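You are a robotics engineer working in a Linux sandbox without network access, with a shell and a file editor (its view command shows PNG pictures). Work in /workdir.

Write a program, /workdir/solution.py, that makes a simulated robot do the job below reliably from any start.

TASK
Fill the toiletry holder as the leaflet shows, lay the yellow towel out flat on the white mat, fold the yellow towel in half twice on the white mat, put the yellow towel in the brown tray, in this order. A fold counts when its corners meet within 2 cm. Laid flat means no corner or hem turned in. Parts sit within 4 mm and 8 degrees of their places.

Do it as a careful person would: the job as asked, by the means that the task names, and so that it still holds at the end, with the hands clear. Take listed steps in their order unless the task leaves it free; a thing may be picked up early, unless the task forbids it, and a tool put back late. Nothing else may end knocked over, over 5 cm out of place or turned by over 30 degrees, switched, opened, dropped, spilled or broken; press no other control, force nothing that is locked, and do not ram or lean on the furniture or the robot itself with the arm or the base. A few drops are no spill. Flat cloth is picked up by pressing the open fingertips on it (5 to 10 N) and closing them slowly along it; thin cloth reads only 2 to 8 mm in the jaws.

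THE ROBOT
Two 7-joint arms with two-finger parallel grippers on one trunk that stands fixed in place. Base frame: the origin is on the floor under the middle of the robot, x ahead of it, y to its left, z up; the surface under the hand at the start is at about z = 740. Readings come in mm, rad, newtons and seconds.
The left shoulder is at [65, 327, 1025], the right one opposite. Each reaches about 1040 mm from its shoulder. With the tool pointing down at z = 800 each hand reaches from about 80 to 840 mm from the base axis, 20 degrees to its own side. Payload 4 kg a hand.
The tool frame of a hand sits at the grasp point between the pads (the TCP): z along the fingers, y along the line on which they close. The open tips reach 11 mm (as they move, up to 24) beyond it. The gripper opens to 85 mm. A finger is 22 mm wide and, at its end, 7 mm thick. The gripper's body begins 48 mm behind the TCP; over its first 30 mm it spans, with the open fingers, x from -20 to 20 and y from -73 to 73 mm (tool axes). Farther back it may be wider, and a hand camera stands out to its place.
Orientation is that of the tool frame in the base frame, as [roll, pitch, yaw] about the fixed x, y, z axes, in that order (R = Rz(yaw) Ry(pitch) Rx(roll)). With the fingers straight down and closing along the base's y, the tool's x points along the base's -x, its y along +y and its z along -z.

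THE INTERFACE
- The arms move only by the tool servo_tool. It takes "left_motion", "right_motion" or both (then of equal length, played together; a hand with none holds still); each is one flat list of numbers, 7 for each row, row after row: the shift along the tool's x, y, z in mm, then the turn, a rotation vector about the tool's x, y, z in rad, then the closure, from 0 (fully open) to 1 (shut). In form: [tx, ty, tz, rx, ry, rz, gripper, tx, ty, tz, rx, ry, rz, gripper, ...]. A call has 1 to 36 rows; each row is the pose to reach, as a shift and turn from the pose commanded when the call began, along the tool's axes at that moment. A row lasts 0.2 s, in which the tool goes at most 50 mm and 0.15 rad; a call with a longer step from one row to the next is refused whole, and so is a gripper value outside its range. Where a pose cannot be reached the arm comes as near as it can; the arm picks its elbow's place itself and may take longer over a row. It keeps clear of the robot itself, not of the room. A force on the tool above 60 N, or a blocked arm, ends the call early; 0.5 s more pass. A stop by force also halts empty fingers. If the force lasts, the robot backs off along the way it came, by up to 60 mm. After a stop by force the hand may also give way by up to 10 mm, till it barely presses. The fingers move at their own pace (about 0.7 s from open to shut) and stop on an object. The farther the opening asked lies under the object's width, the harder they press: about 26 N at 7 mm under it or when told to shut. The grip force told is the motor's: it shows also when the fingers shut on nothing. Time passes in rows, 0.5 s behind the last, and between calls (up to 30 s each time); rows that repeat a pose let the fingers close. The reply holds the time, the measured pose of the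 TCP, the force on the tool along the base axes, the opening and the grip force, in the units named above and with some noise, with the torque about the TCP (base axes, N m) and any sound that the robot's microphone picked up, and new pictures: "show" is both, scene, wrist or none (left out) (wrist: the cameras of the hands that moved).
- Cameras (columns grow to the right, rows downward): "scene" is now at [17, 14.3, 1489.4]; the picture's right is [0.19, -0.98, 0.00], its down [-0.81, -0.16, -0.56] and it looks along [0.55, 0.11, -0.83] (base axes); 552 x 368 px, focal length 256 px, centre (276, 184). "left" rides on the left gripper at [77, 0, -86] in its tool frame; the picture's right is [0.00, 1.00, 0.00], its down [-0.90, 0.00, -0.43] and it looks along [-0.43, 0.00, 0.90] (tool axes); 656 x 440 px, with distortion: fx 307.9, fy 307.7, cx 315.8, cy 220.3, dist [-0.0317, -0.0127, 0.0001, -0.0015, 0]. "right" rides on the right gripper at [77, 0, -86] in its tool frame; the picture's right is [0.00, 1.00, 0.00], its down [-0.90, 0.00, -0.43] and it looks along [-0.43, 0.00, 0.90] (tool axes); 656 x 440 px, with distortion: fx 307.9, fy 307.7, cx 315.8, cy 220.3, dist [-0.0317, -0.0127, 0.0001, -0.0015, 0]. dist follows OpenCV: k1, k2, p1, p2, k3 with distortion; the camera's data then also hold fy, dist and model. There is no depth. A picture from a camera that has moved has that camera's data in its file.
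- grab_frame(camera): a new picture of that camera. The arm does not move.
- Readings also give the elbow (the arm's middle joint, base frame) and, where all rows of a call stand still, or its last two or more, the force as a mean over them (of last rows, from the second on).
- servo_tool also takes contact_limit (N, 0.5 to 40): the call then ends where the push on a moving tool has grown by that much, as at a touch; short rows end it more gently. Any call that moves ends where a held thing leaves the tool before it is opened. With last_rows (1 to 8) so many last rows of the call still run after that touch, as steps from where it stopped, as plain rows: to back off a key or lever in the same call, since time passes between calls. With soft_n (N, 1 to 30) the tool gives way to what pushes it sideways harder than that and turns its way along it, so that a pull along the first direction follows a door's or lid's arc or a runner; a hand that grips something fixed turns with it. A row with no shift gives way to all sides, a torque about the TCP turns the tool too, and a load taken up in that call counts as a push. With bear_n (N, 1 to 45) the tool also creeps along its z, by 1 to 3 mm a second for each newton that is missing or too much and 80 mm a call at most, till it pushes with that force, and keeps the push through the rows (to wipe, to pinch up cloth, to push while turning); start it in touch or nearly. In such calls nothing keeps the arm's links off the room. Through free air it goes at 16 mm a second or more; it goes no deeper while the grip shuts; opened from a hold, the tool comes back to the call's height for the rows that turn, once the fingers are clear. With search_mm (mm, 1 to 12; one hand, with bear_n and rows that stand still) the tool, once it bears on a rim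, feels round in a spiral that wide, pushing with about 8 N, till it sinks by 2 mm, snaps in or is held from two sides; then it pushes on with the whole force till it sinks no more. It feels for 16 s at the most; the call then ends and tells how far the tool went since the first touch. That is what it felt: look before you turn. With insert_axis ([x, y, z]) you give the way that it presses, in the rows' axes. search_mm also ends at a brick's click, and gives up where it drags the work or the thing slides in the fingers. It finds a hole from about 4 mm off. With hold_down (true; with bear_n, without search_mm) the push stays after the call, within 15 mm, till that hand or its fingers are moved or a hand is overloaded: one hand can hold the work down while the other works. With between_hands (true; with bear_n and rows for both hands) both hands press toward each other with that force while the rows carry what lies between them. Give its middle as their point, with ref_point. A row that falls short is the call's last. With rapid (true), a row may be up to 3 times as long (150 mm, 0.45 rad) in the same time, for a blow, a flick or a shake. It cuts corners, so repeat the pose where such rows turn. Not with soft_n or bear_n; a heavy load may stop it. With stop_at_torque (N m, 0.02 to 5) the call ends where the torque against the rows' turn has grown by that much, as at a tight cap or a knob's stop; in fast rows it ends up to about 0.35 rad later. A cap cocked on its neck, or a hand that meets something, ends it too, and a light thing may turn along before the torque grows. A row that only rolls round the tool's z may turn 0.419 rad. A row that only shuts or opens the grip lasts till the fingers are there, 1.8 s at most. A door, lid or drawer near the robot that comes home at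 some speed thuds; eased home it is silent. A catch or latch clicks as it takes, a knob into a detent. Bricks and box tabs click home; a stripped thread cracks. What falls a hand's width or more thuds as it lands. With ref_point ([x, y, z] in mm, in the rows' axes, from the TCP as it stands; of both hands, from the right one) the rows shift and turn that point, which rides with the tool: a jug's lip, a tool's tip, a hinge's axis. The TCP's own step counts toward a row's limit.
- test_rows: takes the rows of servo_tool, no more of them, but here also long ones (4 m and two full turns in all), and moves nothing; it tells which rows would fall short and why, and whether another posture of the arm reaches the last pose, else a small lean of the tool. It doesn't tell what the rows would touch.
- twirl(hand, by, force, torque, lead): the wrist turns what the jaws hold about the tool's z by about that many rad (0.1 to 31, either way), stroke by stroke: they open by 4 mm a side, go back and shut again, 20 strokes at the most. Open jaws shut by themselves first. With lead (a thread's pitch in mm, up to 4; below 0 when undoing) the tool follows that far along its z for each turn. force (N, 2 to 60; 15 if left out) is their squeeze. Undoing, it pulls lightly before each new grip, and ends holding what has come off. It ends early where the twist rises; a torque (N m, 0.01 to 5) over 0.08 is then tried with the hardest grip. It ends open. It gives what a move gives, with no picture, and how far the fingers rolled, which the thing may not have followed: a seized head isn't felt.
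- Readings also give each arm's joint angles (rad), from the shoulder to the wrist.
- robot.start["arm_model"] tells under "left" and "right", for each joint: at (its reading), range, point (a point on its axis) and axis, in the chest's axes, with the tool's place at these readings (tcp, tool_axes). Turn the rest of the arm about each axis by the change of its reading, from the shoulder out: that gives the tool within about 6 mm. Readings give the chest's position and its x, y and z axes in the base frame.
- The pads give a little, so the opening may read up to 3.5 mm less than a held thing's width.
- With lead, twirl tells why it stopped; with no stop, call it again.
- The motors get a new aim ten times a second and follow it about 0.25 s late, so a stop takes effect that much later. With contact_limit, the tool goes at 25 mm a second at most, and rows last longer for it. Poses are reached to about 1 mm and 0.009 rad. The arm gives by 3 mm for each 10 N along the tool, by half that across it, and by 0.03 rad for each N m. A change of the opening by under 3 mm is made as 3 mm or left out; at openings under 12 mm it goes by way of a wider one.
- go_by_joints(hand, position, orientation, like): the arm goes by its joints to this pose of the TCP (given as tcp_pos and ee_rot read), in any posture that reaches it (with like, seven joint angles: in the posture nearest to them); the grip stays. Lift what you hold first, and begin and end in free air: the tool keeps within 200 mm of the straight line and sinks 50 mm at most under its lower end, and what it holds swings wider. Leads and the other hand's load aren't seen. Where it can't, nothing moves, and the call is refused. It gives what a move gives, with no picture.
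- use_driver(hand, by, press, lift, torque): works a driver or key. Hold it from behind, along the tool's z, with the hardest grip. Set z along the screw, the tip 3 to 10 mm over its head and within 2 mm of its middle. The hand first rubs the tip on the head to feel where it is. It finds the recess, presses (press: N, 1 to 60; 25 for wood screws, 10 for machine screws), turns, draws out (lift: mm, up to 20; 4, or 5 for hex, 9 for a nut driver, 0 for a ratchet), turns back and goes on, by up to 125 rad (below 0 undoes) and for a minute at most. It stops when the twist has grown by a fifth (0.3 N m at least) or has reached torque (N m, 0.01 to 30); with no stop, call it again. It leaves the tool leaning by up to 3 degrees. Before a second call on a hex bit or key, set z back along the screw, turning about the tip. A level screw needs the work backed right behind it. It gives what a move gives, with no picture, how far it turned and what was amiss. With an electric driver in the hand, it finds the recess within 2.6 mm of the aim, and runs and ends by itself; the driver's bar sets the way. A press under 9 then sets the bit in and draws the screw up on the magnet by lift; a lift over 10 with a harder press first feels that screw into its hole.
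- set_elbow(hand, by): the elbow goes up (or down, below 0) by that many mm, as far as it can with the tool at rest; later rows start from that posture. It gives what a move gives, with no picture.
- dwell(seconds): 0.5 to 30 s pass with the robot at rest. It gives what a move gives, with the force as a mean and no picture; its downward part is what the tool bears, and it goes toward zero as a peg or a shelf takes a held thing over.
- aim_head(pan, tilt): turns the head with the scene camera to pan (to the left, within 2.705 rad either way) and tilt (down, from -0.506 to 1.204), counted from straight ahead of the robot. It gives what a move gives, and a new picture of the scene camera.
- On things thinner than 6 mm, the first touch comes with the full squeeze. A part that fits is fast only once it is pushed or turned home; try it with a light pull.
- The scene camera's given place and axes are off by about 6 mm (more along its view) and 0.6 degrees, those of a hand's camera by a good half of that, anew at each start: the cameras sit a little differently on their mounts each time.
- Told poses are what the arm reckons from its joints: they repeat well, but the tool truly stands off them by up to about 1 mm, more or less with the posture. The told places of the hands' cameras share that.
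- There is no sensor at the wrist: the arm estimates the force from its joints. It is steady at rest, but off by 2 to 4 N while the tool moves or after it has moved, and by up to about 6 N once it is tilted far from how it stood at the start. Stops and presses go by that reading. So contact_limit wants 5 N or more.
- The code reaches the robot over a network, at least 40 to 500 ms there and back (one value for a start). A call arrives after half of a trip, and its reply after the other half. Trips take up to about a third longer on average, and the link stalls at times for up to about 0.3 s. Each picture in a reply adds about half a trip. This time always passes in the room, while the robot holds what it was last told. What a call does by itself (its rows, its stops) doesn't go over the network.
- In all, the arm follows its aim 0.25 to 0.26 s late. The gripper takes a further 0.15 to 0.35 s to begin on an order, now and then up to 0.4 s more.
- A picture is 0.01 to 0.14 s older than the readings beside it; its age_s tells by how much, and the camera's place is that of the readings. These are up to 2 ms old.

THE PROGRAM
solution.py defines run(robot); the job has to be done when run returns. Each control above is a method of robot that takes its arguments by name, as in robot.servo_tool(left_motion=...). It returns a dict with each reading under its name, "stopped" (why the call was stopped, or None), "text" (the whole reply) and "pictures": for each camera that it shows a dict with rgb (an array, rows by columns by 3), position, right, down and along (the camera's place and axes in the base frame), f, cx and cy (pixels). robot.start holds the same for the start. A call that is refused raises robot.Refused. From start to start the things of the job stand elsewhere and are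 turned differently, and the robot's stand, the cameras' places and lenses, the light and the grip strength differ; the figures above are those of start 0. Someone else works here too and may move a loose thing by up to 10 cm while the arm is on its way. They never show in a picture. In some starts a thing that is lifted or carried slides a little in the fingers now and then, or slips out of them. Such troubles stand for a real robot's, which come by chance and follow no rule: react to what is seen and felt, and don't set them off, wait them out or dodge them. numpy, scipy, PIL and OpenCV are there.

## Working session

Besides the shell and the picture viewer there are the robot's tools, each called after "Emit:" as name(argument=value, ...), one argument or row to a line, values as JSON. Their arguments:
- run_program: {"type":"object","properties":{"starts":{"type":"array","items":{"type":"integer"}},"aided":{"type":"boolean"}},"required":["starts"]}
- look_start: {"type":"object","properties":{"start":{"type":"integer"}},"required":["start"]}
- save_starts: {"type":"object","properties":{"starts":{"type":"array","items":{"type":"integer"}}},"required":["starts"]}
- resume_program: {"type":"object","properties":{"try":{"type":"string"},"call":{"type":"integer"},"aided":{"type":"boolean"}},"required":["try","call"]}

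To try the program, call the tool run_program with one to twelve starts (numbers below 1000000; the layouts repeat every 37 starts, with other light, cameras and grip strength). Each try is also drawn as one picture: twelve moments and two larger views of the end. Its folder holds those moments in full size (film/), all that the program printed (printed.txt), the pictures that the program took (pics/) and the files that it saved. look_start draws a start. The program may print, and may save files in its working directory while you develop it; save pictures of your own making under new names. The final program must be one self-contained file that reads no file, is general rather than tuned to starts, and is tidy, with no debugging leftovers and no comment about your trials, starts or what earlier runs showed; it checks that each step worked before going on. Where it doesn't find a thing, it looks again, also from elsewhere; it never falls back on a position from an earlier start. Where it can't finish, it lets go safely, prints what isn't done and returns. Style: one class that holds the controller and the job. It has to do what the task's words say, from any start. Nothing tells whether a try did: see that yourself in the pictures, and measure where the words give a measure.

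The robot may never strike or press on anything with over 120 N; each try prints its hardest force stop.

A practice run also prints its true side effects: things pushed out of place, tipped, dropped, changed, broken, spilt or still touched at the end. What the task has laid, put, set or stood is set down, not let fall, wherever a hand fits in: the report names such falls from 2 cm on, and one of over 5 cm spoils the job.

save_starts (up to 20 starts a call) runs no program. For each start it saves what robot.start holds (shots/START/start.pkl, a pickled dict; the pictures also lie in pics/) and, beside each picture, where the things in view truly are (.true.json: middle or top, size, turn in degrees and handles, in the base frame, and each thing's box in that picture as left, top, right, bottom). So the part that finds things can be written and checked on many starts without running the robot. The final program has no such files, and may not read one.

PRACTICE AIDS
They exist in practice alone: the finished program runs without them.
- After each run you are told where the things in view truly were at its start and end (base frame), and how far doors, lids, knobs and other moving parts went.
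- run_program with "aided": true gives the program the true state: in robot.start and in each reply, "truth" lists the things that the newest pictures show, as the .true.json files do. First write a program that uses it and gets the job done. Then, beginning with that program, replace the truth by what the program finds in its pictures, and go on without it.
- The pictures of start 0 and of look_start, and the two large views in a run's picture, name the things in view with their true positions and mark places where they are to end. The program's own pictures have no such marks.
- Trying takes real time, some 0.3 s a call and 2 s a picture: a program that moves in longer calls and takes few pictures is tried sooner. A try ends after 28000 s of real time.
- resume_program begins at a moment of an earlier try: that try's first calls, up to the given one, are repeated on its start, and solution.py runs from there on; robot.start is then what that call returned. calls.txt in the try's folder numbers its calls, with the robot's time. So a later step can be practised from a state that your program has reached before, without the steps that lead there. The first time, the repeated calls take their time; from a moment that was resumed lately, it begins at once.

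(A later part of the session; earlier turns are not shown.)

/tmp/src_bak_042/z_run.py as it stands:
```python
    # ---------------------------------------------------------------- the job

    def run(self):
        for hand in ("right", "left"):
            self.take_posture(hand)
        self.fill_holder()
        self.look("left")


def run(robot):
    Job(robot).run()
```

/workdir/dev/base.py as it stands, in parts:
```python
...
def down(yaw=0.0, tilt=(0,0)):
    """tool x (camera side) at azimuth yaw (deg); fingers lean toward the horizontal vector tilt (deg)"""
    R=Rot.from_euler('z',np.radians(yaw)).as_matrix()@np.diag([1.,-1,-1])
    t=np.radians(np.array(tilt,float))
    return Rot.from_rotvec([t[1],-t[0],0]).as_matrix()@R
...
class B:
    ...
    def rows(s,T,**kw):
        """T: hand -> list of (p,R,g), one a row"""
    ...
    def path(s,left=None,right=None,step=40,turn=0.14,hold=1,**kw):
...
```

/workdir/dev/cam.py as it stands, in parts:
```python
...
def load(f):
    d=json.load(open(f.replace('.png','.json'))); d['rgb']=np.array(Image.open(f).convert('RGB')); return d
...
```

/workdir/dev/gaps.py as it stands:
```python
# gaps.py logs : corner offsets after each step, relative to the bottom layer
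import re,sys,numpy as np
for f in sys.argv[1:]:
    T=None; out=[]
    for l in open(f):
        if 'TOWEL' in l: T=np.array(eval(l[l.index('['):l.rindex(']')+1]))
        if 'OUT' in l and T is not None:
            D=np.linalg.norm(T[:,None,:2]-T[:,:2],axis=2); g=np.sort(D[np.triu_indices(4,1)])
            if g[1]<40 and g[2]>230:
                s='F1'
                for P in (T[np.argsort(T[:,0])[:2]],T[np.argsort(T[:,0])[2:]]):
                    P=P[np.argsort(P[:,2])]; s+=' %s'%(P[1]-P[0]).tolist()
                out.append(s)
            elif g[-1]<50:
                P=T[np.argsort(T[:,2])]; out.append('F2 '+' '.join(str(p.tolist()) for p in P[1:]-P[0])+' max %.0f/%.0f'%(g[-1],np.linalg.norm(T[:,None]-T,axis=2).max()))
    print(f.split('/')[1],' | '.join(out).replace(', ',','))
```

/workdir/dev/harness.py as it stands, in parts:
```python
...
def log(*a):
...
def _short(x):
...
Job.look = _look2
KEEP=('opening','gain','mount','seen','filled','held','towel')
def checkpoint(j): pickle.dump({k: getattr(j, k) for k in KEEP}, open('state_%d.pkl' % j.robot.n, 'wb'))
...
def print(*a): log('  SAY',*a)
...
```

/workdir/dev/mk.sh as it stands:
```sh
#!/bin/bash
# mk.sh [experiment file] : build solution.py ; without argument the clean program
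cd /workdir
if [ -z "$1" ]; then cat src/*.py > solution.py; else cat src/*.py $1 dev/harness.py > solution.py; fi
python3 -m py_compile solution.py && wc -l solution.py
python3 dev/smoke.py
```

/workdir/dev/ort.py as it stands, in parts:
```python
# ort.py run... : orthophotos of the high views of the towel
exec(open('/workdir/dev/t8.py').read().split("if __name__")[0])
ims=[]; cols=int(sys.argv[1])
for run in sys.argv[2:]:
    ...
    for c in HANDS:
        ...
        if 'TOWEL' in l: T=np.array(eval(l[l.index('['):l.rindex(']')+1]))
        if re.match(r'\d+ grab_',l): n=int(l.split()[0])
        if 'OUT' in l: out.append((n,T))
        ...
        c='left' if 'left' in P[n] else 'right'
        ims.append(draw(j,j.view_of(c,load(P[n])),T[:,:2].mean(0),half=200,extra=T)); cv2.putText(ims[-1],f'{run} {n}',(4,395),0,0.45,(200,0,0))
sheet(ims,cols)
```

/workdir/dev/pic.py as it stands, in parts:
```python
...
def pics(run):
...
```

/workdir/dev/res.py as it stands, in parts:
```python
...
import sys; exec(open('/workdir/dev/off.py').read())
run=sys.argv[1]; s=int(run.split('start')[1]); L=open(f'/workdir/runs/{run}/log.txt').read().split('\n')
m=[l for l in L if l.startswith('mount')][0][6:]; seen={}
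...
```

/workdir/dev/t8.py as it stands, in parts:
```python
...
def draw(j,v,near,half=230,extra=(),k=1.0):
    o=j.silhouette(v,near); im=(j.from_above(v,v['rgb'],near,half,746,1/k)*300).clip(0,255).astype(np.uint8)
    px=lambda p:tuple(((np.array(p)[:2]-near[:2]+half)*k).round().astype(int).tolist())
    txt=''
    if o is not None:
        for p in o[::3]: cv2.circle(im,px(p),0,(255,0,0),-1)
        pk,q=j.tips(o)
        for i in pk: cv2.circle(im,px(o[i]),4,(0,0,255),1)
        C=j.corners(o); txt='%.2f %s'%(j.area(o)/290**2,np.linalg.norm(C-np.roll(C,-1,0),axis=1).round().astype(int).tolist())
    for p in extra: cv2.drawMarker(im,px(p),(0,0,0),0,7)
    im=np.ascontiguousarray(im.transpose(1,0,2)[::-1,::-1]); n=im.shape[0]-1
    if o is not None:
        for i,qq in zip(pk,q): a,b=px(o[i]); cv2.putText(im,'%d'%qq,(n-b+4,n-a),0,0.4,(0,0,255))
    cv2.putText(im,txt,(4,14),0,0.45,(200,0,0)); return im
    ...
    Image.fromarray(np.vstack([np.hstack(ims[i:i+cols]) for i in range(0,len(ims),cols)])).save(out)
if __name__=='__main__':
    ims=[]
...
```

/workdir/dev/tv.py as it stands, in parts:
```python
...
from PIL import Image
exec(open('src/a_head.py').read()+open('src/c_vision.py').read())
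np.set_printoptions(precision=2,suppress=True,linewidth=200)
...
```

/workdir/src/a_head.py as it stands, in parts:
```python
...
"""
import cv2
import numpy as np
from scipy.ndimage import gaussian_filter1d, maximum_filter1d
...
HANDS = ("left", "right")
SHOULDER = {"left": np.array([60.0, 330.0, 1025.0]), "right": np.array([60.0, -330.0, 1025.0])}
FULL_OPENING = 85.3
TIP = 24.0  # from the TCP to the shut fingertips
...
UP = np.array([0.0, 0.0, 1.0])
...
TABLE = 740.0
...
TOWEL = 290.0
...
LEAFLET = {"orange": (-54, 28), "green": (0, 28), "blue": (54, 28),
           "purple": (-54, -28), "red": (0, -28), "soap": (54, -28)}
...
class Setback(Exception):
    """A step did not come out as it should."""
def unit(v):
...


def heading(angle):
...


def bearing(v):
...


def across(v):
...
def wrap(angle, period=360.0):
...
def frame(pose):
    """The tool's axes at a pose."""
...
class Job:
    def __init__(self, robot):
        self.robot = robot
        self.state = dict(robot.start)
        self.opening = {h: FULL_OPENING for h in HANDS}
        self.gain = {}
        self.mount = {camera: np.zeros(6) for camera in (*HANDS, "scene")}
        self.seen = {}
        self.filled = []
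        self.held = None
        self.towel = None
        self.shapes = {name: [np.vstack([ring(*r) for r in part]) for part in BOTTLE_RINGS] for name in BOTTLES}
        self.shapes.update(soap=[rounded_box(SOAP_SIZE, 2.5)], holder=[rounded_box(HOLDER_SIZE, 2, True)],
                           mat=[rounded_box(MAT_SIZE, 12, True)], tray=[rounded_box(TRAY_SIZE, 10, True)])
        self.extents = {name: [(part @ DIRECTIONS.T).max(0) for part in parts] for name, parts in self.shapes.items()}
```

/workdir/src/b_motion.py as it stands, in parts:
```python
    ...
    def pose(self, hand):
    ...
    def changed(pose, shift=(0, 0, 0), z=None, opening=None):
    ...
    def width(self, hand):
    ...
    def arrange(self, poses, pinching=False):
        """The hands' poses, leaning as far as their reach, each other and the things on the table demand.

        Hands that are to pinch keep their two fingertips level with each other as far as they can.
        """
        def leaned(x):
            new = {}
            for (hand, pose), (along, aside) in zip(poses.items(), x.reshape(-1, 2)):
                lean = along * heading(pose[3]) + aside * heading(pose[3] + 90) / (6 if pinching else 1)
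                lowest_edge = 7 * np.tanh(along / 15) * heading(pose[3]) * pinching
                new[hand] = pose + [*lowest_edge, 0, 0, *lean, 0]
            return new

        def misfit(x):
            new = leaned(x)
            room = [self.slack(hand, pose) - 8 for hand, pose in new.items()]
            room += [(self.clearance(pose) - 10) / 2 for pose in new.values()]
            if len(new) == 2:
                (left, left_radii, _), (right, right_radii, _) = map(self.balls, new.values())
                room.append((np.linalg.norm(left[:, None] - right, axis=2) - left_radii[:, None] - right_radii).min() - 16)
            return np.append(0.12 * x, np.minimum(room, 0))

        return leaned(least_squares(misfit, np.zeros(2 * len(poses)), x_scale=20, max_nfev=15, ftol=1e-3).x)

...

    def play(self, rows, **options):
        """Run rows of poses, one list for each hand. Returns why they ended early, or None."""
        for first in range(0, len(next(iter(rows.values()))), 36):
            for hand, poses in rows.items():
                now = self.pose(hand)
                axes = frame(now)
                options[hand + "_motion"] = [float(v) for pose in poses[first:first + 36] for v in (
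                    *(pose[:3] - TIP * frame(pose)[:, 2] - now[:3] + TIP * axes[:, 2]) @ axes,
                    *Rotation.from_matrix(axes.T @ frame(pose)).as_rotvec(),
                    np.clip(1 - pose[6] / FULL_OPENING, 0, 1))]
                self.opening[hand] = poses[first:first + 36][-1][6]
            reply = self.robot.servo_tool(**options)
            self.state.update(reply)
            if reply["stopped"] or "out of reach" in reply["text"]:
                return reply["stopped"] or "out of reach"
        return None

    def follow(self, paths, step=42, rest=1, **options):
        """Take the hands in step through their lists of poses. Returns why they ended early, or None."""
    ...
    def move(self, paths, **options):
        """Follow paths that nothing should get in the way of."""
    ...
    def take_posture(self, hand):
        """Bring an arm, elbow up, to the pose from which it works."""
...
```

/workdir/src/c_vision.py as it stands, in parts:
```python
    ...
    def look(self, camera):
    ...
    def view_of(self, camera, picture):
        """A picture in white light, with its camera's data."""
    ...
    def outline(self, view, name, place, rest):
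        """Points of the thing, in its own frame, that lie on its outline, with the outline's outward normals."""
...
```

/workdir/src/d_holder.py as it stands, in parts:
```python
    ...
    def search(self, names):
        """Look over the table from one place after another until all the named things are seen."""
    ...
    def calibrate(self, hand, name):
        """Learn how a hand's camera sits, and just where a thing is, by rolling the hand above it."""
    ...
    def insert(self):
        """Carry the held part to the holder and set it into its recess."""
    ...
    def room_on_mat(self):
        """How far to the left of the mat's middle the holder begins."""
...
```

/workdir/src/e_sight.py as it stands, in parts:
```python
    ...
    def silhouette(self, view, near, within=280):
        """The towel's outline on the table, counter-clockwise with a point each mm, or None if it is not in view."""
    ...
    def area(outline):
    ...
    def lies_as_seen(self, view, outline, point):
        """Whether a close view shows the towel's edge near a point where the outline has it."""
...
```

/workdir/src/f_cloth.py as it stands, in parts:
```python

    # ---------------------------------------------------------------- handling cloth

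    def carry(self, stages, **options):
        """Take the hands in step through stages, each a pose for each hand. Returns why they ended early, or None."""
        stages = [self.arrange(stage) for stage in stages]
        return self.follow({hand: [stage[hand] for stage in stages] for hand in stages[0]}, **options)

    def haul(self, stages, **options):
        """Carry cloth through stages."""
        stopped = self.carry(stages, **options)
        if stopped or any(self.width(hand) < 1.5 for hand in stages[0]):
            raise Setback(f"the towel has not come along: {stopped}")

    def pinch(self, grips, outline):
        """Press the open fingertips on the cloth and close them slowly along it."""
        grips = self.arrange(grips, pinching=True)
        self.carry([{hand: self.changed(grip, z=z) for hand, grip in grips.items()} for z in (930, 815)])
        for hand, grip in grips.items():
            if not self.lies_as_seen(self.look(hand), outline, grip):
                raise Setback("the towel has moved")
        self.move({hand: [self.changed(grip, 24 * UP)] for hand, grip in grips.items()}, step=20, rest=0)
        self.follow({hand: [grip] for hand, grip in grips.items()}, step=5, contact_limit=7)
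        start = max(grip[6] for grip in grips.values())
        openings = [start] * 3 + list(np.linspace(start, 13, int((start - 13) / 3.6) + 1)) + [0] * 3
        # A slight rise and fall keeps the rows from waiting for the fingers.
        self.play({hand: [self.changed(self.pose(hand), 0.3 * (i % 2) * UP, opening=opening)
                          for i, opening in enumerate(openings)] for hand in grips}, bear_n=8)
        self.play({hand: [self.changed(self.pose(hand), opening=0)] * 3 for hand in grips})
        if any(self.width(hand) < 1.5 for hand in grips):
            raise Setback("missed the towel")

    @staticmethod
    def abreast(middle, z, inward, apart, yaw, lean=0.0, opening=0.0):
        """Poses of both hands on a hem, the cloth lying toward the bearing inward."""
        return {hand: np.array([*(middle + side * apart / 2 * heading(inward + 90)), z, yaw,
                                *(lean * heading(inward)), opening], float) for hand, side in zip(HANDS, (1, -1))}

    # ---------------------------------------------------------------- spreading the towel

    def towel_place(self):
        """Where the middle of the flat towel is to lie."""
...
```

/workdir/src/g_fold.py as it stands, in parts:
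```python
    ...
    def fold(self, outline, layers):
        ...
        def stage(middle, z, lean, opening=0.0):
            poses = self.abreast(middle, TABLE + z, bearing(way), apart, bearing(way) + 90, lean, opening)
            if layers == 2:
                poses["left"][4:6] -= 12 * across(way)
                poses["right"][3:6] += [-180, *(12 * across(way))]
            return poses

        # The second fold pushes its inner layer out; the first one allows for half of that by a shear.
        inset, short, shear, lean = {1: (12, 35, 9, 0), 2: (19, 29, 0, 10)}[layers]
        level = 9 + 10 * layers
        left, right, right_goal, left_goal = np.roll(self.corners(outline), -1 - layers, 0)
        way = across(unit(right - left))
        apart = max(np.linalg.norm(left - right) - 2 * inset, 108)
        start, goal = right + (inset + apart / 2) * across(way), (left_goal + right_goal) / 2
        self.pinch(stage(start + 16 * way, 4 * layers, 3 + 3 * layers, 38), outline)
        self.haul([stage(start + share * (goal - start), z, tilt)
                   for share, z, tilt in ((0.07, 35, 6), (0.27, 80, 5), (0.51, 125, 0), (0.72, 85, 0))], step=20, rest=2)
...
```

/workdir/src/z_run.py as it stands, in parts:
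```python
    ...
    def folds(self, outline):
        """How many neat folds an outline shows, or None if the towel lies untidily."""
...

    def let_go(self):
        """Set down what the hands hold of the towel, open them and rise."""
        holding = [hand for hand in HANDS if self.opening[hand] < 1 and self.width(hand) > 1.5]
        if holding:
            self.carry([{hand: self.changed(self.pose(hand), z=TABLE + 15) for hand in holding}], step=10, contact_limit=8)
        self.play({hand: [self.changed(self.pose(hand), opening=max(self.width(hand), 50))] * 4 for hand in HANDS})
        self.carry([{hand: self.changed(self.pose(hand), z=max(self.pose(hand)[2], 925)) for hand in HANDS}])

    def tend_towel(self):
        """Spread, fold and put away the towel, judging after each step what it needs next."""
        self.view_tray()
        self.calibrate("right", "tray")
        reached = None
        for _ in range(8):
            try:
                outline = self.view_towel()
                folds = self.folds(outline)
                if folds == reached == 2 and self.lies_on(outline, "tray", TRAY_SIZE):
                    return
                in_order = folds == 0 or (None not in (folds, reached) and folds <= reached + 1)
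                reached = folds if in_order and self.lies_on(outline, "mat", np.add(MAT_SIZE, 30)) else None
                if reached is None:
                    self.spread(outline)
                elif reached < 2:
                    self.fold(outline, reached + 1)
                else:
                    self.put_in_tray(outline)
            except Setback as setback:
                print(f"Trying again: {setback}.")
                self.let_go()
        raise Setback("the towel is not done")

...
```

View /tmp/a.png

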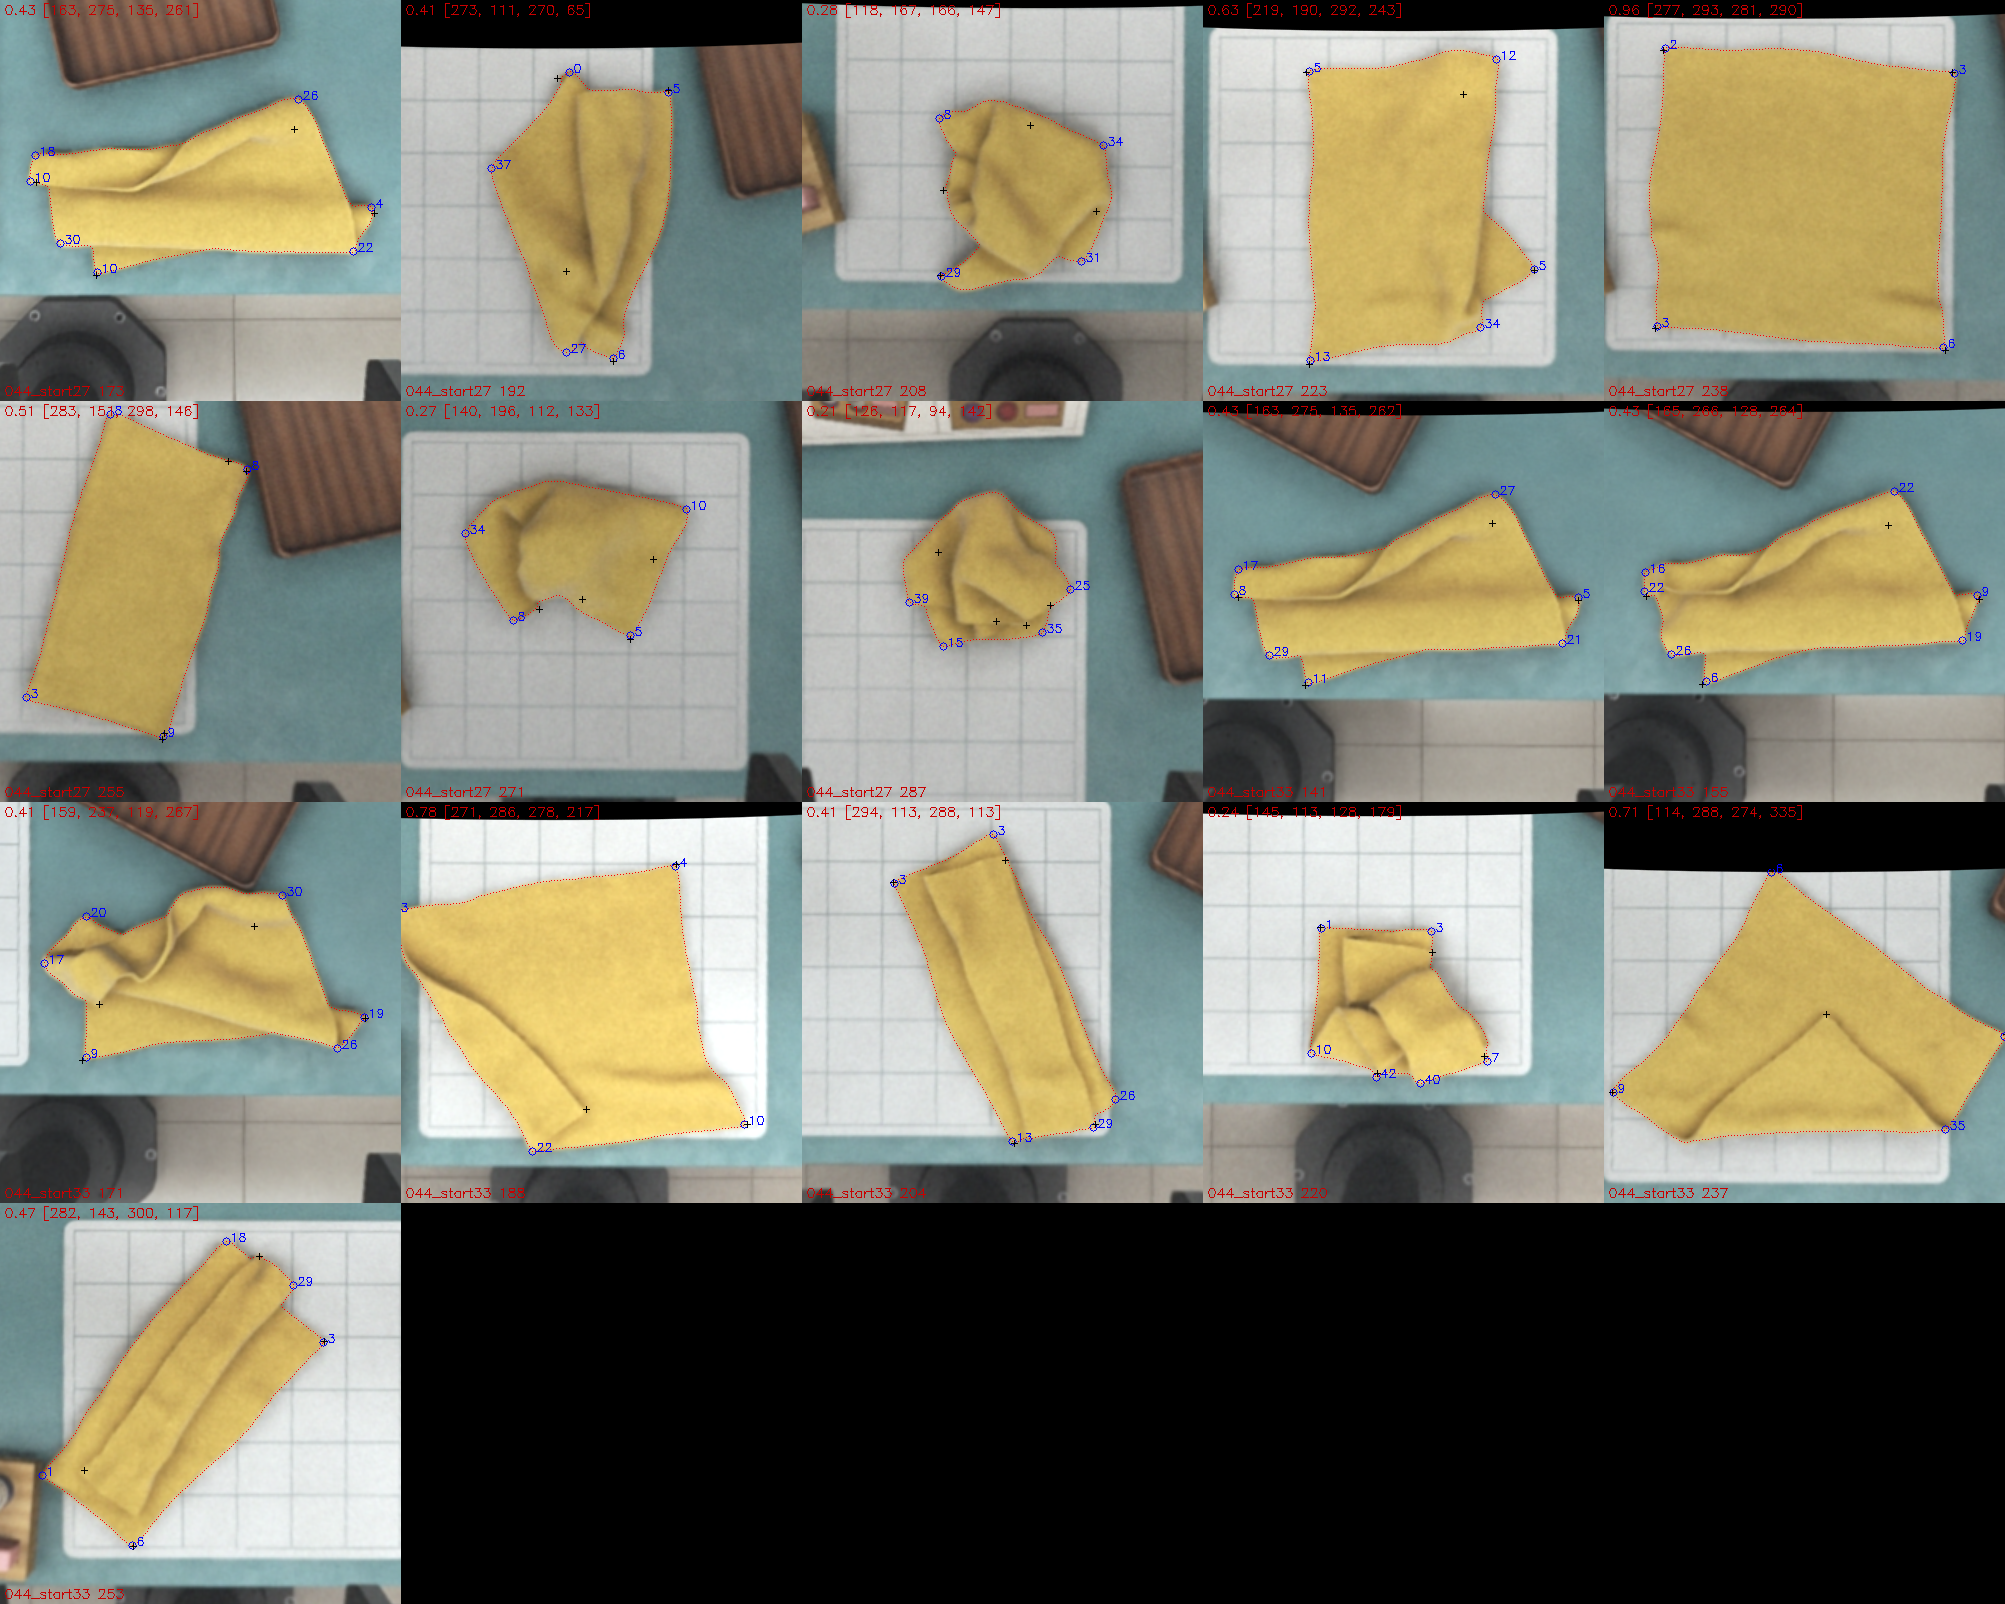

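```bash
cd /workdir && cp -r src /tmp/src_bak_046 && python3 - <<'E'
import re
def sub(f,a,b):
    s=open(f).read(); assert s.count(a)==1,(f,a,s.count(a)); open(f,'w').write(s.replace(a,b))
f='src/b_motion.py'
sub(f,'''        Hands that are to pinch keep their two fingertips level with each other as far as they can.
        """
        def leaned(x):''','''        Each keeps the height of its lowest edge. Hands that are to pinch keep their two fingertips
        level with each other as far as they can.
        """
        def dip(pose):
            return abs(frame(pose)[2, :2]) @ [11, pose[6] / 2 + 7]

        def leaned(x):''')
sub(f,'''                new[hand] = pose + [*lowest_edge, 0, 0, *lean, 0]
''','''                new[hand] = pose + [*lowest_edge, 0, 0, *lean, 0]
                new[hand][2] += dip(new[hand]) - dip(pose)
''')
sub(f,'''    def play(self, rows, **options):
        """Run rows of poses, one list for each hand. Returns why they ended early, or None."""
        for first in range(0, len(next(iter(rows.values()))), 36):
            for hand, poses in rows.items():
                now = self.pose(hand)
                axes = frame(now)
                options[hand + "_motion"] = [float(v) for pose in poses[first:first + 36] for v in (
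                    *(pose[:3] - TIP * frame(pose)[:, 2] - now[:3] + TIP * axes[:, 2]) @ axes,
                    *Rotation.from_matrix(axes.T @ frame(pose)).as_rotvec(),
                    np.clip(1 - pose[6] / FULL_OPENING, 0, 1))]
''','''    def motion(self, hand, poses):
        """Poses as the flat list of rows that the robot takes."""
        now = self.pose(hand)
        axes = frame(now)
        return [float(v) for pose in poses for v in (
            *(pose[:3] - TIP * frame(pose)[:, 2] - now[:3] + TIP * axes[:, 2]) @ axes,
            *Rotation.from_matrix(axes.T @ frame(pose)).as_rotvec(), np.clip(1 - pose[6] / FULL_OPENING, 0, 1))]

    def play(self, rows, **options):
        """Run rows of poses, one list for each hand. Returns why they ended early, or None."""
        for first in range(0, len(next(iter(rows.values()))), 36):
            for hand, poses in rows.items():
                options[hand + "_motion"] = self.motion(hand, poses[first:first + 36])
''')
sub('src/a_head.py','''        self.towel = None
''','''        self.towel = None
        self.pinched = {}
        self.tried = []
''')
sub('dev/harness.py',"'held','towel')","'held','towel','pinched','tried')")
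open('src/f_cloth.py','w').write('''
    # ---------------------------------------------------------------- handling cloth

    def carry(self, stages, **options):
        """Take the hands in step through stages, each a pose for each hand. Returns why they ended early, or None."""
        stages = [self.arrange(stage) for stage in stages]
        return self.follow({hand: [stage[hand] for stage in stages] for hand in stages[0]}, **options)

    def can_carry(self, stages):
        """Whether the two arms get through the stages."""
        stages = [self.arrange(stage) for stage in stages]
        motions = {hand + "_motion": self.motion(hand, [stage[hand] for stage in stages]) for hand in HANDS}
        try:
            return "fall short" not in self.robot.test_rows(**motions)["text"]
        except self.robot.Refused:
            return False

    def holding(self):
        """The hands that have cloth between their fingers."""
        return [hand for hand in self.pinched if self.opening[hand] == 0 and self.width(hand) > 1.5]

    def haul(self, stages, one_is_enough=False, **options):
        """Carry cloth through stages."""
        stopped = self.carry(stages, **options)
        if stopped and one_is_enough and len(self.holding()) == 1:
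            stopped = self.carry(stages, **options)
        if stopped or len(self.holding()) < (1 if one_is_enough else len(self.pinched)):
            raise Setback(f"the towel has not come along: {stopped or 'the fingers are empty'}")

    def pinch(self, grips, outline):
        """Press the open fingertips on the cloth and close them slowly along it."""
        self.pinched = grips = self.arrange(grips, pinching=True)
        if self.carry([{hand: self.changed(grip, z=z) for hand, grip in grips.items()} for z in (930, 815)]):
            raise Setback("the hands cannot get at the towel")
        for hand, grip in grips.items():
            if not self.lies_as_seen(self.look(hand), outline, grip):
                raise Setback("the towel has moved")
        self.move({hand: [self.changed(grip, 24 * UP)] for hand, grip in grips.items()}, step=20, rest=0)
        self.follow({hand: [grip] for hand, grip in grips.items()}, step=5, contact_limit=7)
        start = max(grip[6] for grip in grips.values())
        openings = [start] * 3 + list(np.linspace(start, 13, int((start - 13) / 3.6) + 1)) + [4] * 3
        # A slight rise and fall keeps the rows from waiting for the fingers.
        self.play({hand: [self.changed(self.pose(hand), 0.3 * (i % 2) * UP, opening=opening)
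                          for i, opening in enumerate(openings)] for hand in grips}, bear_n=8)
        self.play({hand: [self.changed(self.pose(hand), opening=0)] * 3 for hand in grips})
        if len(self.holding()) < len(grips):
            raise Setback("missed the towel")

    def let_go(self):
        """Lay what the hands hold of the towel back where they took it, open them and rise."""
        holding = self.holding()
        if holding:
            self.carry([{hand: self.changed(self.pinched[hand], 40 * UP, opening=0) for hand in holding}], step=20)
        if holding:
            self.carry([{hand: self.changed(self.pose(hand), z=TABLE + 10) for hand in holding}], step=5, contact_limit=8)
        self.play({hand: [self.changed(self.pose(hand), opening=max(self.opening[hand], self.width(hand) + 30))] * 4
                   for hand in HANDS})
        self.carry([{hand: self.changed(self.pose(hand), z=max(self.pose(hand)[2], 900)) for hand in HANDS}])

    # ---------------------------------------------------------------- spreading the towel

    def towel_place(self):
        """Where the middle of the flat towel is to lie."""
        mat = self.seen["mat"]["place"]
        return mat[:2] + [np.interp(mat[0], (530, 630), (-8, -18)), np.clip(self.room_on_mat() - TOWEL / 2 - 30, -30, -12)]

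    def hems(self, outline):
        """Ways to lift the towel, the likeliest to unfold it first.

        Each is two pinches on the ends of what looks like a hem, and the way along x in which the
        cloth is to trail when it is laid down.
        """
        def pinch_at(corner, way):
            side = np.roll(outline, -corner, 0)[[8 * way, 28 * way, 48 * way]]
            inward = unit(side[2] - side[0])
            kink = abs(wrap(bearing(side[2] - side[1]) - bearing(side[1] - side[0])))
            used = sum(np.linalg.norm(outline[corner] - place) < 60 for place in self.tried[-4:])
            return np.append(side[1] + 11 * way * across(inward), bearing(inward)), kink / 2 + 15 * used

        tips = dict(zip(*self.tips(outline)))
        for direction in np.array([heading(angle) for angle in range(0, 360, 45)]):
            if all(np.linalg.norm(outline[(outline @ direction).argmax()] - outline[tip]) > 50 for tip in tips):
                tips[(outline @ direction).argmax()] = 50
        spread = max(self.area(outline) / TOWEL ** 2 - 0.45, 0)
        options = []
        for first, second in permutations(tips, 2):
            (left, left_flaw), (right, right_flaw) = pinch_at(first, -1), pinch_at(second, 1)
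            length = np.linalg.norm(outline[second] - outline[first])
            inward = across(unit(outline[second] - outline[first]))
            if np.linalg.norm(left[:2] - right[:2]) > 65 and length < TOWEL + 20:
                cost = (tips[first] + tips[second] + left_flaw + right_flaw + spread * max(TOWEL - 10 - length, 0)
                        + ((outline[first] - outline) @ inward).max() / 3)
                options += [(cost + abs(bearing(trail * inward)) / 15, dict(zip(HANDS[::trail], (left, right))), trail)
                            for trail in (1, -1) if abs(bearing(trail * inward)) < 125]
        return [option[1:] for option in sorted(options, key=lambda option: option[0])]

    def spread(self, outline):
        """Lift the towel by two corners, draw the hem taut, and lay the towel down on the mat."""
        def abreast(middle, z, apart, swing=0.0, lean=0.0, opening=0.0):
            return {hand: np.array([*(middle + side * apart / 2 * heading(90 + swing * wrap(bearing(hem) - 90))), z,
                                    yaws[hand] + swing * (grips[hand][3] - yaws[hand]), lean, 0, opening])
                    for hand, side in zip(HANDS, (1, -1))}

        def at(s, z, apart, opening=0.0):
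            """The hands at a distance from where the held hem is to lie."""
            lean = np.interp(z, (775, 995), (0, 28)) * (trail > 0)
            return abreast(self.towel_place() + [trail * (s - TOWEL / 2), 0], z, apart, 0, lean, opening)

        for pinches, trail in self.hems(outline)[:8]:
            grips, yaws = {}, {}
            for hand, side in zip(HANDS, (1, -1)):
                point, swing = pinches[hand][:2], wrap(pinches[hand][2] - bearing([trail, 0]))
                roll = 90 * side + swing - bearing(point - SHOULDER[hand][:2])
                yaws[hand] = 90 * side * (1 if abs(roll) < 140 else -1)
                grips[hand] = np.array([*point, TABLE + 4, yaws[hand] + swing, 0, 0, 40])
            hem, start = grips["left"][:2] - grips["right"][:2], (grips["left"][:2] + grips["right"][:2]) / 2
            apart = min(np.linalg.norm(hem) - 4, TOWEL - 30)
            goal = self.towel_place() + [75 * trail, 0]
            lift = [{hand: self.changed(grip, z=800, opening=0) for hand, grip in grips.items()},
                    *(abreast(start + share * (goal - start), z, apart, swing)
                      for share, z, swing in ((0, 870, 0.9), (0.15, 940, 0.55), (0.5, 1020, 0.1))), at(220, 1040, apart)]
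            if self.can_carry([{hand: self.changed(grip, z=900) for hand, grip in grips.items()}, grips, *lift]):
                break
        else:
            raise Setback("the arms cannot get at a hem of the towel")
        self.tried += [grip[:2] for grip in grips.values()]
        self.pinch(grips, outline)
        self.haul(lift[:1], step=20)
        self.haul(lift[1:], True, step=36)
        for _ in range(2):
            if apart < TOWEL - 45 and len(self.holding()) == 2:
                self.carry([at(220, 1040, apart)])
                self.carry([at(220, 1040, TOWEL - 16)], step=4, contact_limit=6)
                apart = np.linalg.norm(self.pose("left")[:2] - self.pose("right")[:2]) - 6
        self.haul([at(s, z, apart) for s, z in ((310, 1025), (305, 995), (270, 970), (175, 890), (95, 810), (54, 775))],
                  True, step=30, rest=0)
        self.haul([at(s, z, apart) for s, z in ((57, 760), (63, 747))], True, step=10, rest=0)
        # As they open, the outer fingers smooth the hem out.
        self.carry([*(at(63 - 5 * i, 745, apart, 10 * i) for i in range(1, 6)), *(at(33, z, apart, 50) for z in (745, 775))],
                   rest=0)
        self.carry([{hand: self.changed(self.pose(hand), z=900) for hand in HANDS}])
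        self.tried = [pose[:2] for pose in at(15, 0, apart).values()]
        self.towel = self.towel_place()
''')
sub('src/a_head.py','import cv2\n','from itertools import permutations\n\nimport cv2\n')
s=open('src/z_run.py').read(); i=s.index('    def let_go'); k=s.index('    def tend_towel'); open('src/z_run.py','w').write(s[:i]+s[k:])
sub('src/g_fold.py','''            poses = self.abreast(middle, TABLE + z, bearing(way), apart, bearing(way) + 90, lean, opening)
''','''            poses = {hand: np.array([*(middle + side * apart / 2 * across(way)), TABLE + z, bearing(way) + 90,
                                     *(lean * way), opening]) for hand, side in zip(HANDS, (1, -1))}
''')
E
cat dev/off.py | head -40; cat dev/smoke.py | head -40; grep -h " test " runs/0*/log.txt | cut -c1-420 | sed 's/^[0-9]* //' | sort | uniq -c | sort -rn | sed -n '1,2p;10,13p'
```

```text
import sys,glob,json,re,pickle,numpy as np,cv2
sys.path.insert(0,'/workdir/dev')
from cam import load
from pic import pics
exec(''.join(open(f).read() for f in sorted(glob.glob('/workdir/src/*.py'))))
np.set_printoptions(precision=1,suppress=True,linewidth=200)
class R:
    start=pickle.load(open('/workdir/shots/0/start.pkl','rb'))
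    Refused=Exception
def truth(start):
    T={}
    for f in glob.glob(f'/workdir/shots/{start%37}/pics/*.true.json')+glob.glob(f'/workdir/shots/{start%37}/*.true.json'):
        d=json.load(open(f)); d=d['things'] if isinstance(d,dict) else d
        for t in d: T.setdefault(t['name'],t)
    return T
# runs solution.py against a stub that stops at the first call; also lists undefined names
import runpy,pickle,os,ast,builtins,sys
src=open('/workdir/solution.py').read(); tree=ast.parse(src)
defined=set(dir(builtins))|{'STATE'}
for n in ast.walk(tree):
    if isinstance(n,ast.Name) and not isinstance(n.ctx,ast.Load): defined.add(n.id)
    elif isinstance(n,(ast.FunctionDef,ast.ClassDef)): defined.add(n.name)
    elif isinstance(n,ast.arg): defined.add(n.arg)
    elif isinstance(n,ast.alias): defined.add((n.asname or n.name).split('.')[0])
    elif isinstance(n,ast.ExceptHandler) and n.name: defined.add(n.name)
bad={n.id for n in ast.walk(tree) if isinstance(n,ast.Name) and n.id not in defined}
attrs={n.attr for n in ast.walk(tree) if isinstance(n,ast.Attribute) and not isinstance(n.ctx,ast.Load)}
bad|={n.attr for n in ast.walk(tree) if isinstance(n,ast.Attribute) and isinstance(n.value,ast.Name) and n.value.id in('self','j') and n.attr not in defined|attrs|{'__dict__'}}
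if bad: print('UNDEFINED',bad)
os.makedirs('/tmp/smoke',exist_ok=True); os.chdir('/tmp/smoke')
class Stop(BaseException): pass
class R:
    start=pickle.load(open('/workdir/shots/0/start.pkl','rb'))
    class Refused(Exception): pass
    def __getattr__(s,n): raise Stop(n)
try: runpy.run_path('/workdir/solution.py')['run'](R())
except Stop as e: print('smoke ok:',e)
      1 test left hand would fall short: row 2, 3 (row 2: joint 4 at its end (1 is at the shoulder); short by 116.0 mm and 0.0 rad; no clear posture reaches the last pose from here) 312
      1 test left hand would fall short: row 1 (row 1: the arm would meet the other arm; short by 106.0 mm and 0.0 rad; no clear posture reaches the last pose from here) 313
```

```bash
cd /workdir && grep -h " test " runs/0*/log.txt | cut -c1-120 | head -3; python3 - <<'E'
s=open('/workdir/dev/t8.py').read()
s=s.replace("    for p in extra:","""    if o is not None and j.folds(o) is None:
        for n_,(pp,tr) in enumerate(j.hems(o)[:1]):
            for h,p in pp.items(): cv2.line(im,px(p[:2]-20*heading(p[2])),px(p[:2]+20*heading(p[2])),(0,160,0) if h=='left' else (220,0,220),2)
    for p in extra:""")
open('/workdir/dev/t8.py','w').write(s)
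s=open('/workdir/dev/ort.py').read()
s=s.replace("half=200,extra=T)","half=200,extra=T,k=K)").replace("(4,395),0,0.45","(4,int(400*K)-5),0,0.4").replace("ims=[]; cols","import os; K=float(os.environ.get('K',0.6)); ims=[]; cols")
open('/workdir/dev/ort.py','w').write(s)
E
python3 dev/ort.py 6 044_start27:0,1,2,3,6,7 044_start33:0,1,2,3,4,5,6,7 044_start0:0 044_start25:0 044_start6:0 044_start31:0
```

```text
180 test left hand would fall short: row 2, 3 (row 2: joint 4 at its end (1 is at the shoulder); short by 116.0 mm and 0
181 test left hand would fall short: row 1 (row 1: the arm would meet the other arm; short by 106.0 mm and 0.0 rad; no c
182 test every row is in reach 313
```

View /tmp/a.png

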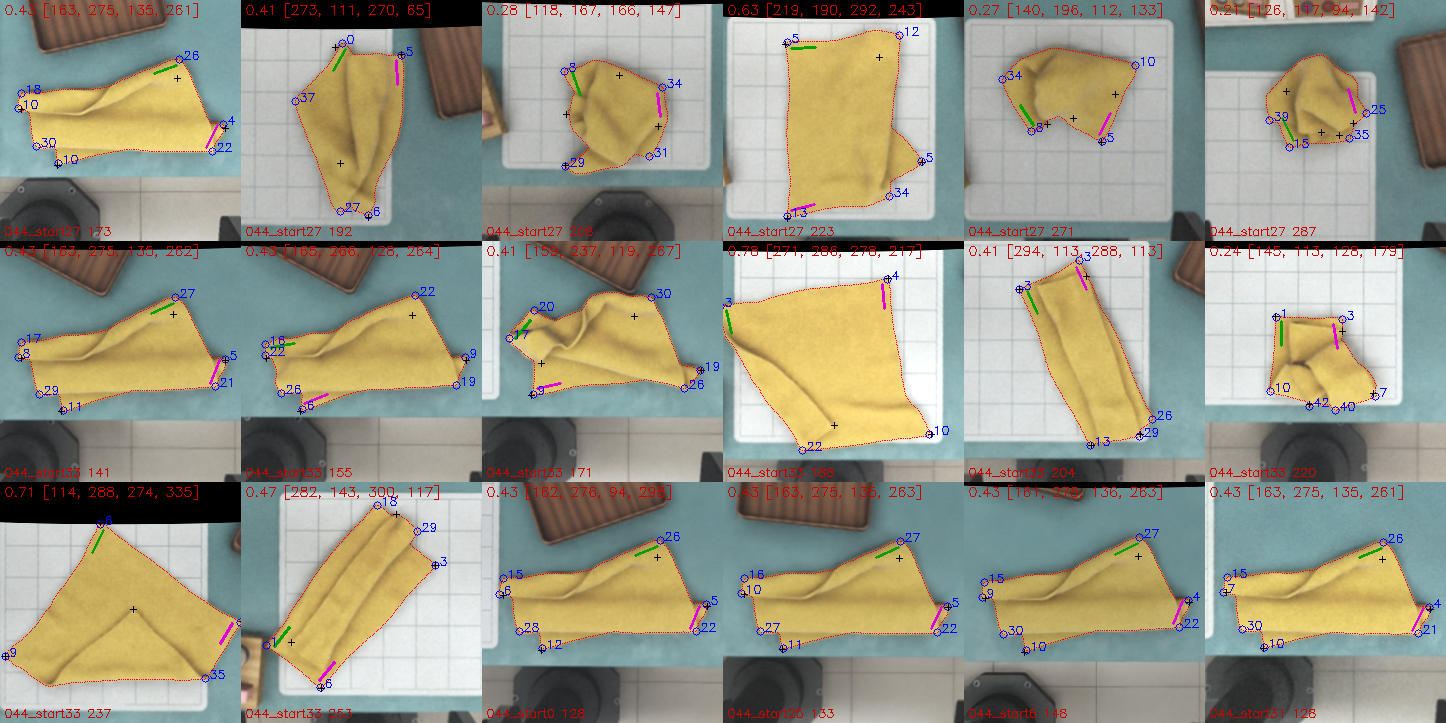

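```bash
cd /workdir && cat > dev/sub.py <<'E'
def sub(f,a,b):
    f='/workdir/'+f
    s=open(f).read(); assert s.count(a)==1,(f,a,s.count(a)); open(f,'w').write(s.replace(a,b))
E
python3 - <<'E'
import sys; sys.path.insert(0,'/workdir/dev')
from sub import sub
f='src/f_cloth.py'
sub(f,'''            side = np.roll(outline, -corner, 0)[[8 * way, 28 * way, 48 * way]]
            inward = unit(side[2] - side[0])
            kink = abs(wrap(bearing(side[2] - side[1]) - bearing(side[1] - side[0])))
            used = sum(np.linalg.norm(outline[corner] - place) < 60 for place in self.tried[-4:])
            return np.append(side[1] + 11 * way * across(inward), bearing(inward)), kink / 2 + 15 * used
''','''            side = np.roll(outline, -corner, 0)[way * np.arange(8, 69, 10)]
            inward = unit(side[4] - side[0])
            kink = np.ptp(wrap(bearing(np.diff(side, axis=0).T) - bearing(inward)))
            used = sum(np.linalg.norm(outline[corner] - place) < 60 for place in self.tried[-4:])
            return np.append(side[2] + 11 * way * across(inward), bearing(inward)), kink / 3 + 15 * used
''')
sub(f,'''                        + ((outline[first] - outline) @ inward).max() / 3)''','''                        + ((outline[first] - outline) @ inward).max() / 3
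                        + abs(wrap(np.array([left[2], right[2]]) - bearing(inward))).sum() / 8)''')
E
cat > dev/t9.py <<'E'
exec(open('/workdir/dev/t8.py').read().split("if __name__")[0])
for run in sys.argv[1:]:
    run,k=run.split(':'); P=pics(run); L=open(f'/workdir/runs/{run}/log.txt').read().split('\n'); j=Job(R); out=[]
    for c in HANDS: j.view_of(c,load([f for f in P.values() if c in f][0]))
    for l in L:
        if 'TOWEL' in l: T=np.array(eval(l[l.index('['):l.rindex(']')+1]))
        if re.match(r'\d+ grab_',l): n=int(l.split()[0])
        if 'OUT' in l: out.append((n,T))
    n,T=out[int(k)]; m=T[:,:2].mean(0); o=j.silhouette(j.view_of('left' if 'left' in P[n] else 'right',load(P[n])),m)
    import builtins; S=builtins.sorted
    def sorted(x,key=None):
        r=S(x,key=key); print(run,k,' | '.join('%.0f %s %s %d'%(c,(p['left'][:2]-m).astype(int),(p['right'][:2]-m).astype(int),t) for c,p,t in r[:4])); return r
    j.hems(o); sorted=S
E
python3 dev/t9.py 044_start{0,25,6,27,31,33}:0 044_start33:{1,2,3,4,5,6,7} 044_start27:{1,2,3}
```

```text
044_start0 0 52 [ 30 138] [-58  77] 1 | 56 [ 31 158] [-58  77] 1 | 56 [-58  77] [ 30 138] -1 | 71 [ 84 -69] [ -22 -150] -1
044_start25 0 46 [ 32 132] [-60  73] 1 | 50 [-60  73] [ 32 132] -1 | 59 [ 32 153] [-60  73] 1 | 71 [ 85 -79] [ -25 -162] -1
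044_start6 0 47 [ 24 139] [-63  76] 1 | 51 [-63  76] [ 24 139] -1 | 58 [ 24 161] [-63  76] 1 | 69 [ 87 -66] [ -18 -151] -1
044_start27 0 48 [ 36 138] [-54  81] 1 | 52 [-54  81] [ 36 138] -1 | 63 [ 37 159] [-54  81] 1 | 68 [ 84 -71] [ -26 -148] -1
044_start31 0 50 [ 34 139] [-56  80] 1 | 54 [-56  80] [ 34 139] -1 | 58 [ 34 159] [-56  80] 1 | 68 [ 82 -70] [ -27 -148] -1
044_start33 0 49 [ 26 137] [-60  73] 1 | 53 [-60  73] [ 26 137] -1 | 55 [ 26 157] [-60  73] 1 | 72 [ 90 -68] [ -30 -127] -1
044_start33 1 47 [ 30 132] [-58  77] 1 | 51 [-58  77] [ 30 132] -1 | 63 [ 93 -64] [ -26 -126] -1 | 67 [ -26 -126] [ 93 -64] 1
044_start33 2 49 [ 56 134] [-37  91] 1 | 53 [-37  91] [ 56 134] -1 | 73 [64 95] [-37  91] 1 | 73 [-37  91] [64 95] -1
044_start33 3 26 [ 61 189] [102 -64] -1 | 31 [115 -44] [-117 -110] -1 | 33 [-117 -110] [115 -44] 1 | 46 [ 80 174] [-135   43] 1
044_start33 4 13 [92 85] [133   6] -1 | 32 [116  77] [-123  -33] 1 | 36 [-123  -33] [116  77] -1 | 55 [-110   -4] [-77 -88] 1
044_start33 5 26 [40 73] [ 36 -15] -1 | 28 [56  1] [-59 -51] -1 | 31 [-59 -51] [56  1] 1 | 34 [-48  63] [58 55] -1
044_start33 6 18 [93 38] [ -54 -172] -1 | 29 [-100  161] [101  18] -1 | 94 [93 38] [-120 -109] -1 | 94 [-120 -109] [ -33 -165] 1
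044_start33 7 18 [-58 131] [-114   58] 1 | 36 [129 -12] [ 44 -92] -1 | 46 [-116   83] [ 66 -91] 1 | 51 [-80 127] [130 -41] -1
044_start27 1 27 [106  37] [ 84 -59] -1 | 61 [-135   12] [102 -39] 1 | 63 [102 -39] [-135   12] -1 | 69 [10 94] [106  18] -1
044_start27 2 74 [82 37] [-77  38] 1 | 74 [-77  38] [82 37] -1 | 86 [63 45] [ 28 -94] -1 | 101 [82 37] [-29 -84] 1
044_start27 3 29 [126  68] [-144   70] 1 | 29 [-144   70] [126  68] -1 | 46 [108  85] [119 -81] -1 | 53 [-132   82] [ -51 -107] 1
```

```bash
cd /workdir && python3 dev/gaps.py runs/044_start{0,25,6,31}/log.txt runs/04[0-3]*/log.txt | cut -c1-260; cat dev/slides.py | head -5
```

```text
044_start0 F1 [7,4,16] [5,2,13] | F2 [5,1,5] [14,7,9] [0,4,21] max 16/21 | F2 [8,-2,5] [14,7,8] [0,-6,19] max 19/22
044_start25 F1 [9,9,17] [3,3,9] | F2 [3,1,6] [20,13,8] [4,6,21] max 24/25 | F2 [6,2,6] [19,12,9] [2,2,20] max 22/24
044_start6 F1 [10,3,14] [8,4,8] | F2 [7,4,6] [27,13,6] [26,9,22] max 30/35 | F2 [5,3,6] [23,11,7] [19,1,21] max 25/28
044_start31 F1 [7,7,15] [3,1,9] | F2 [2,0,6] [15,11,10] [7,7,21] max 19/23 | F2 [8,3,6] [15,17,10] [4,5,20] max 23/25
040_start0 
041_start0 
042_start0 
043_start0 
043_start25 
043_start27 
043_start31 
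043_start33 
043_start6 
import re,sys,numpy as np
for f in sys.argv[1:]:
    out=[];cur=None;p=None;w=85
    for l in open(f):
        m=re.match(r'(\d+) servo .*? l n\d+ p\[(.*?)\] F.*? w([\d.]+) g([\d.]+)',l)
```

```bash
cd /workdir && python3 - <<'E'
import sys; sys.path.insert(0,'/workdir/dev')
from sub import sub
sub('src/g_fold.py',"inset, short, shear, lean = {1: (12, 35, 9, 0), 2: (19, 29, 0, 10)}[layers]","inset, short, shear, lean = {1: (12, 30, 13, 0), 2: (19, 32, -4, 10)}[layers]")
sub('src/z_run.py',"for _ in range(8):","for _ in range(12):")
E
cat > dev/x_tow.py <<'E'
TRACE=['can_carry']
def main(j):
    for h in ('right','left'): j.take_posture(h)
    j.search(['holder','mat',*LEAFLET]); j.calibrate('left','holder'); log('CLEARED',_short(j.seen['mat']))
    j.tend_towel()
E
dev/mk.sh dev/x_tow.py
```

```text
1383 solution.py
smoke ok: go_by_joints
```

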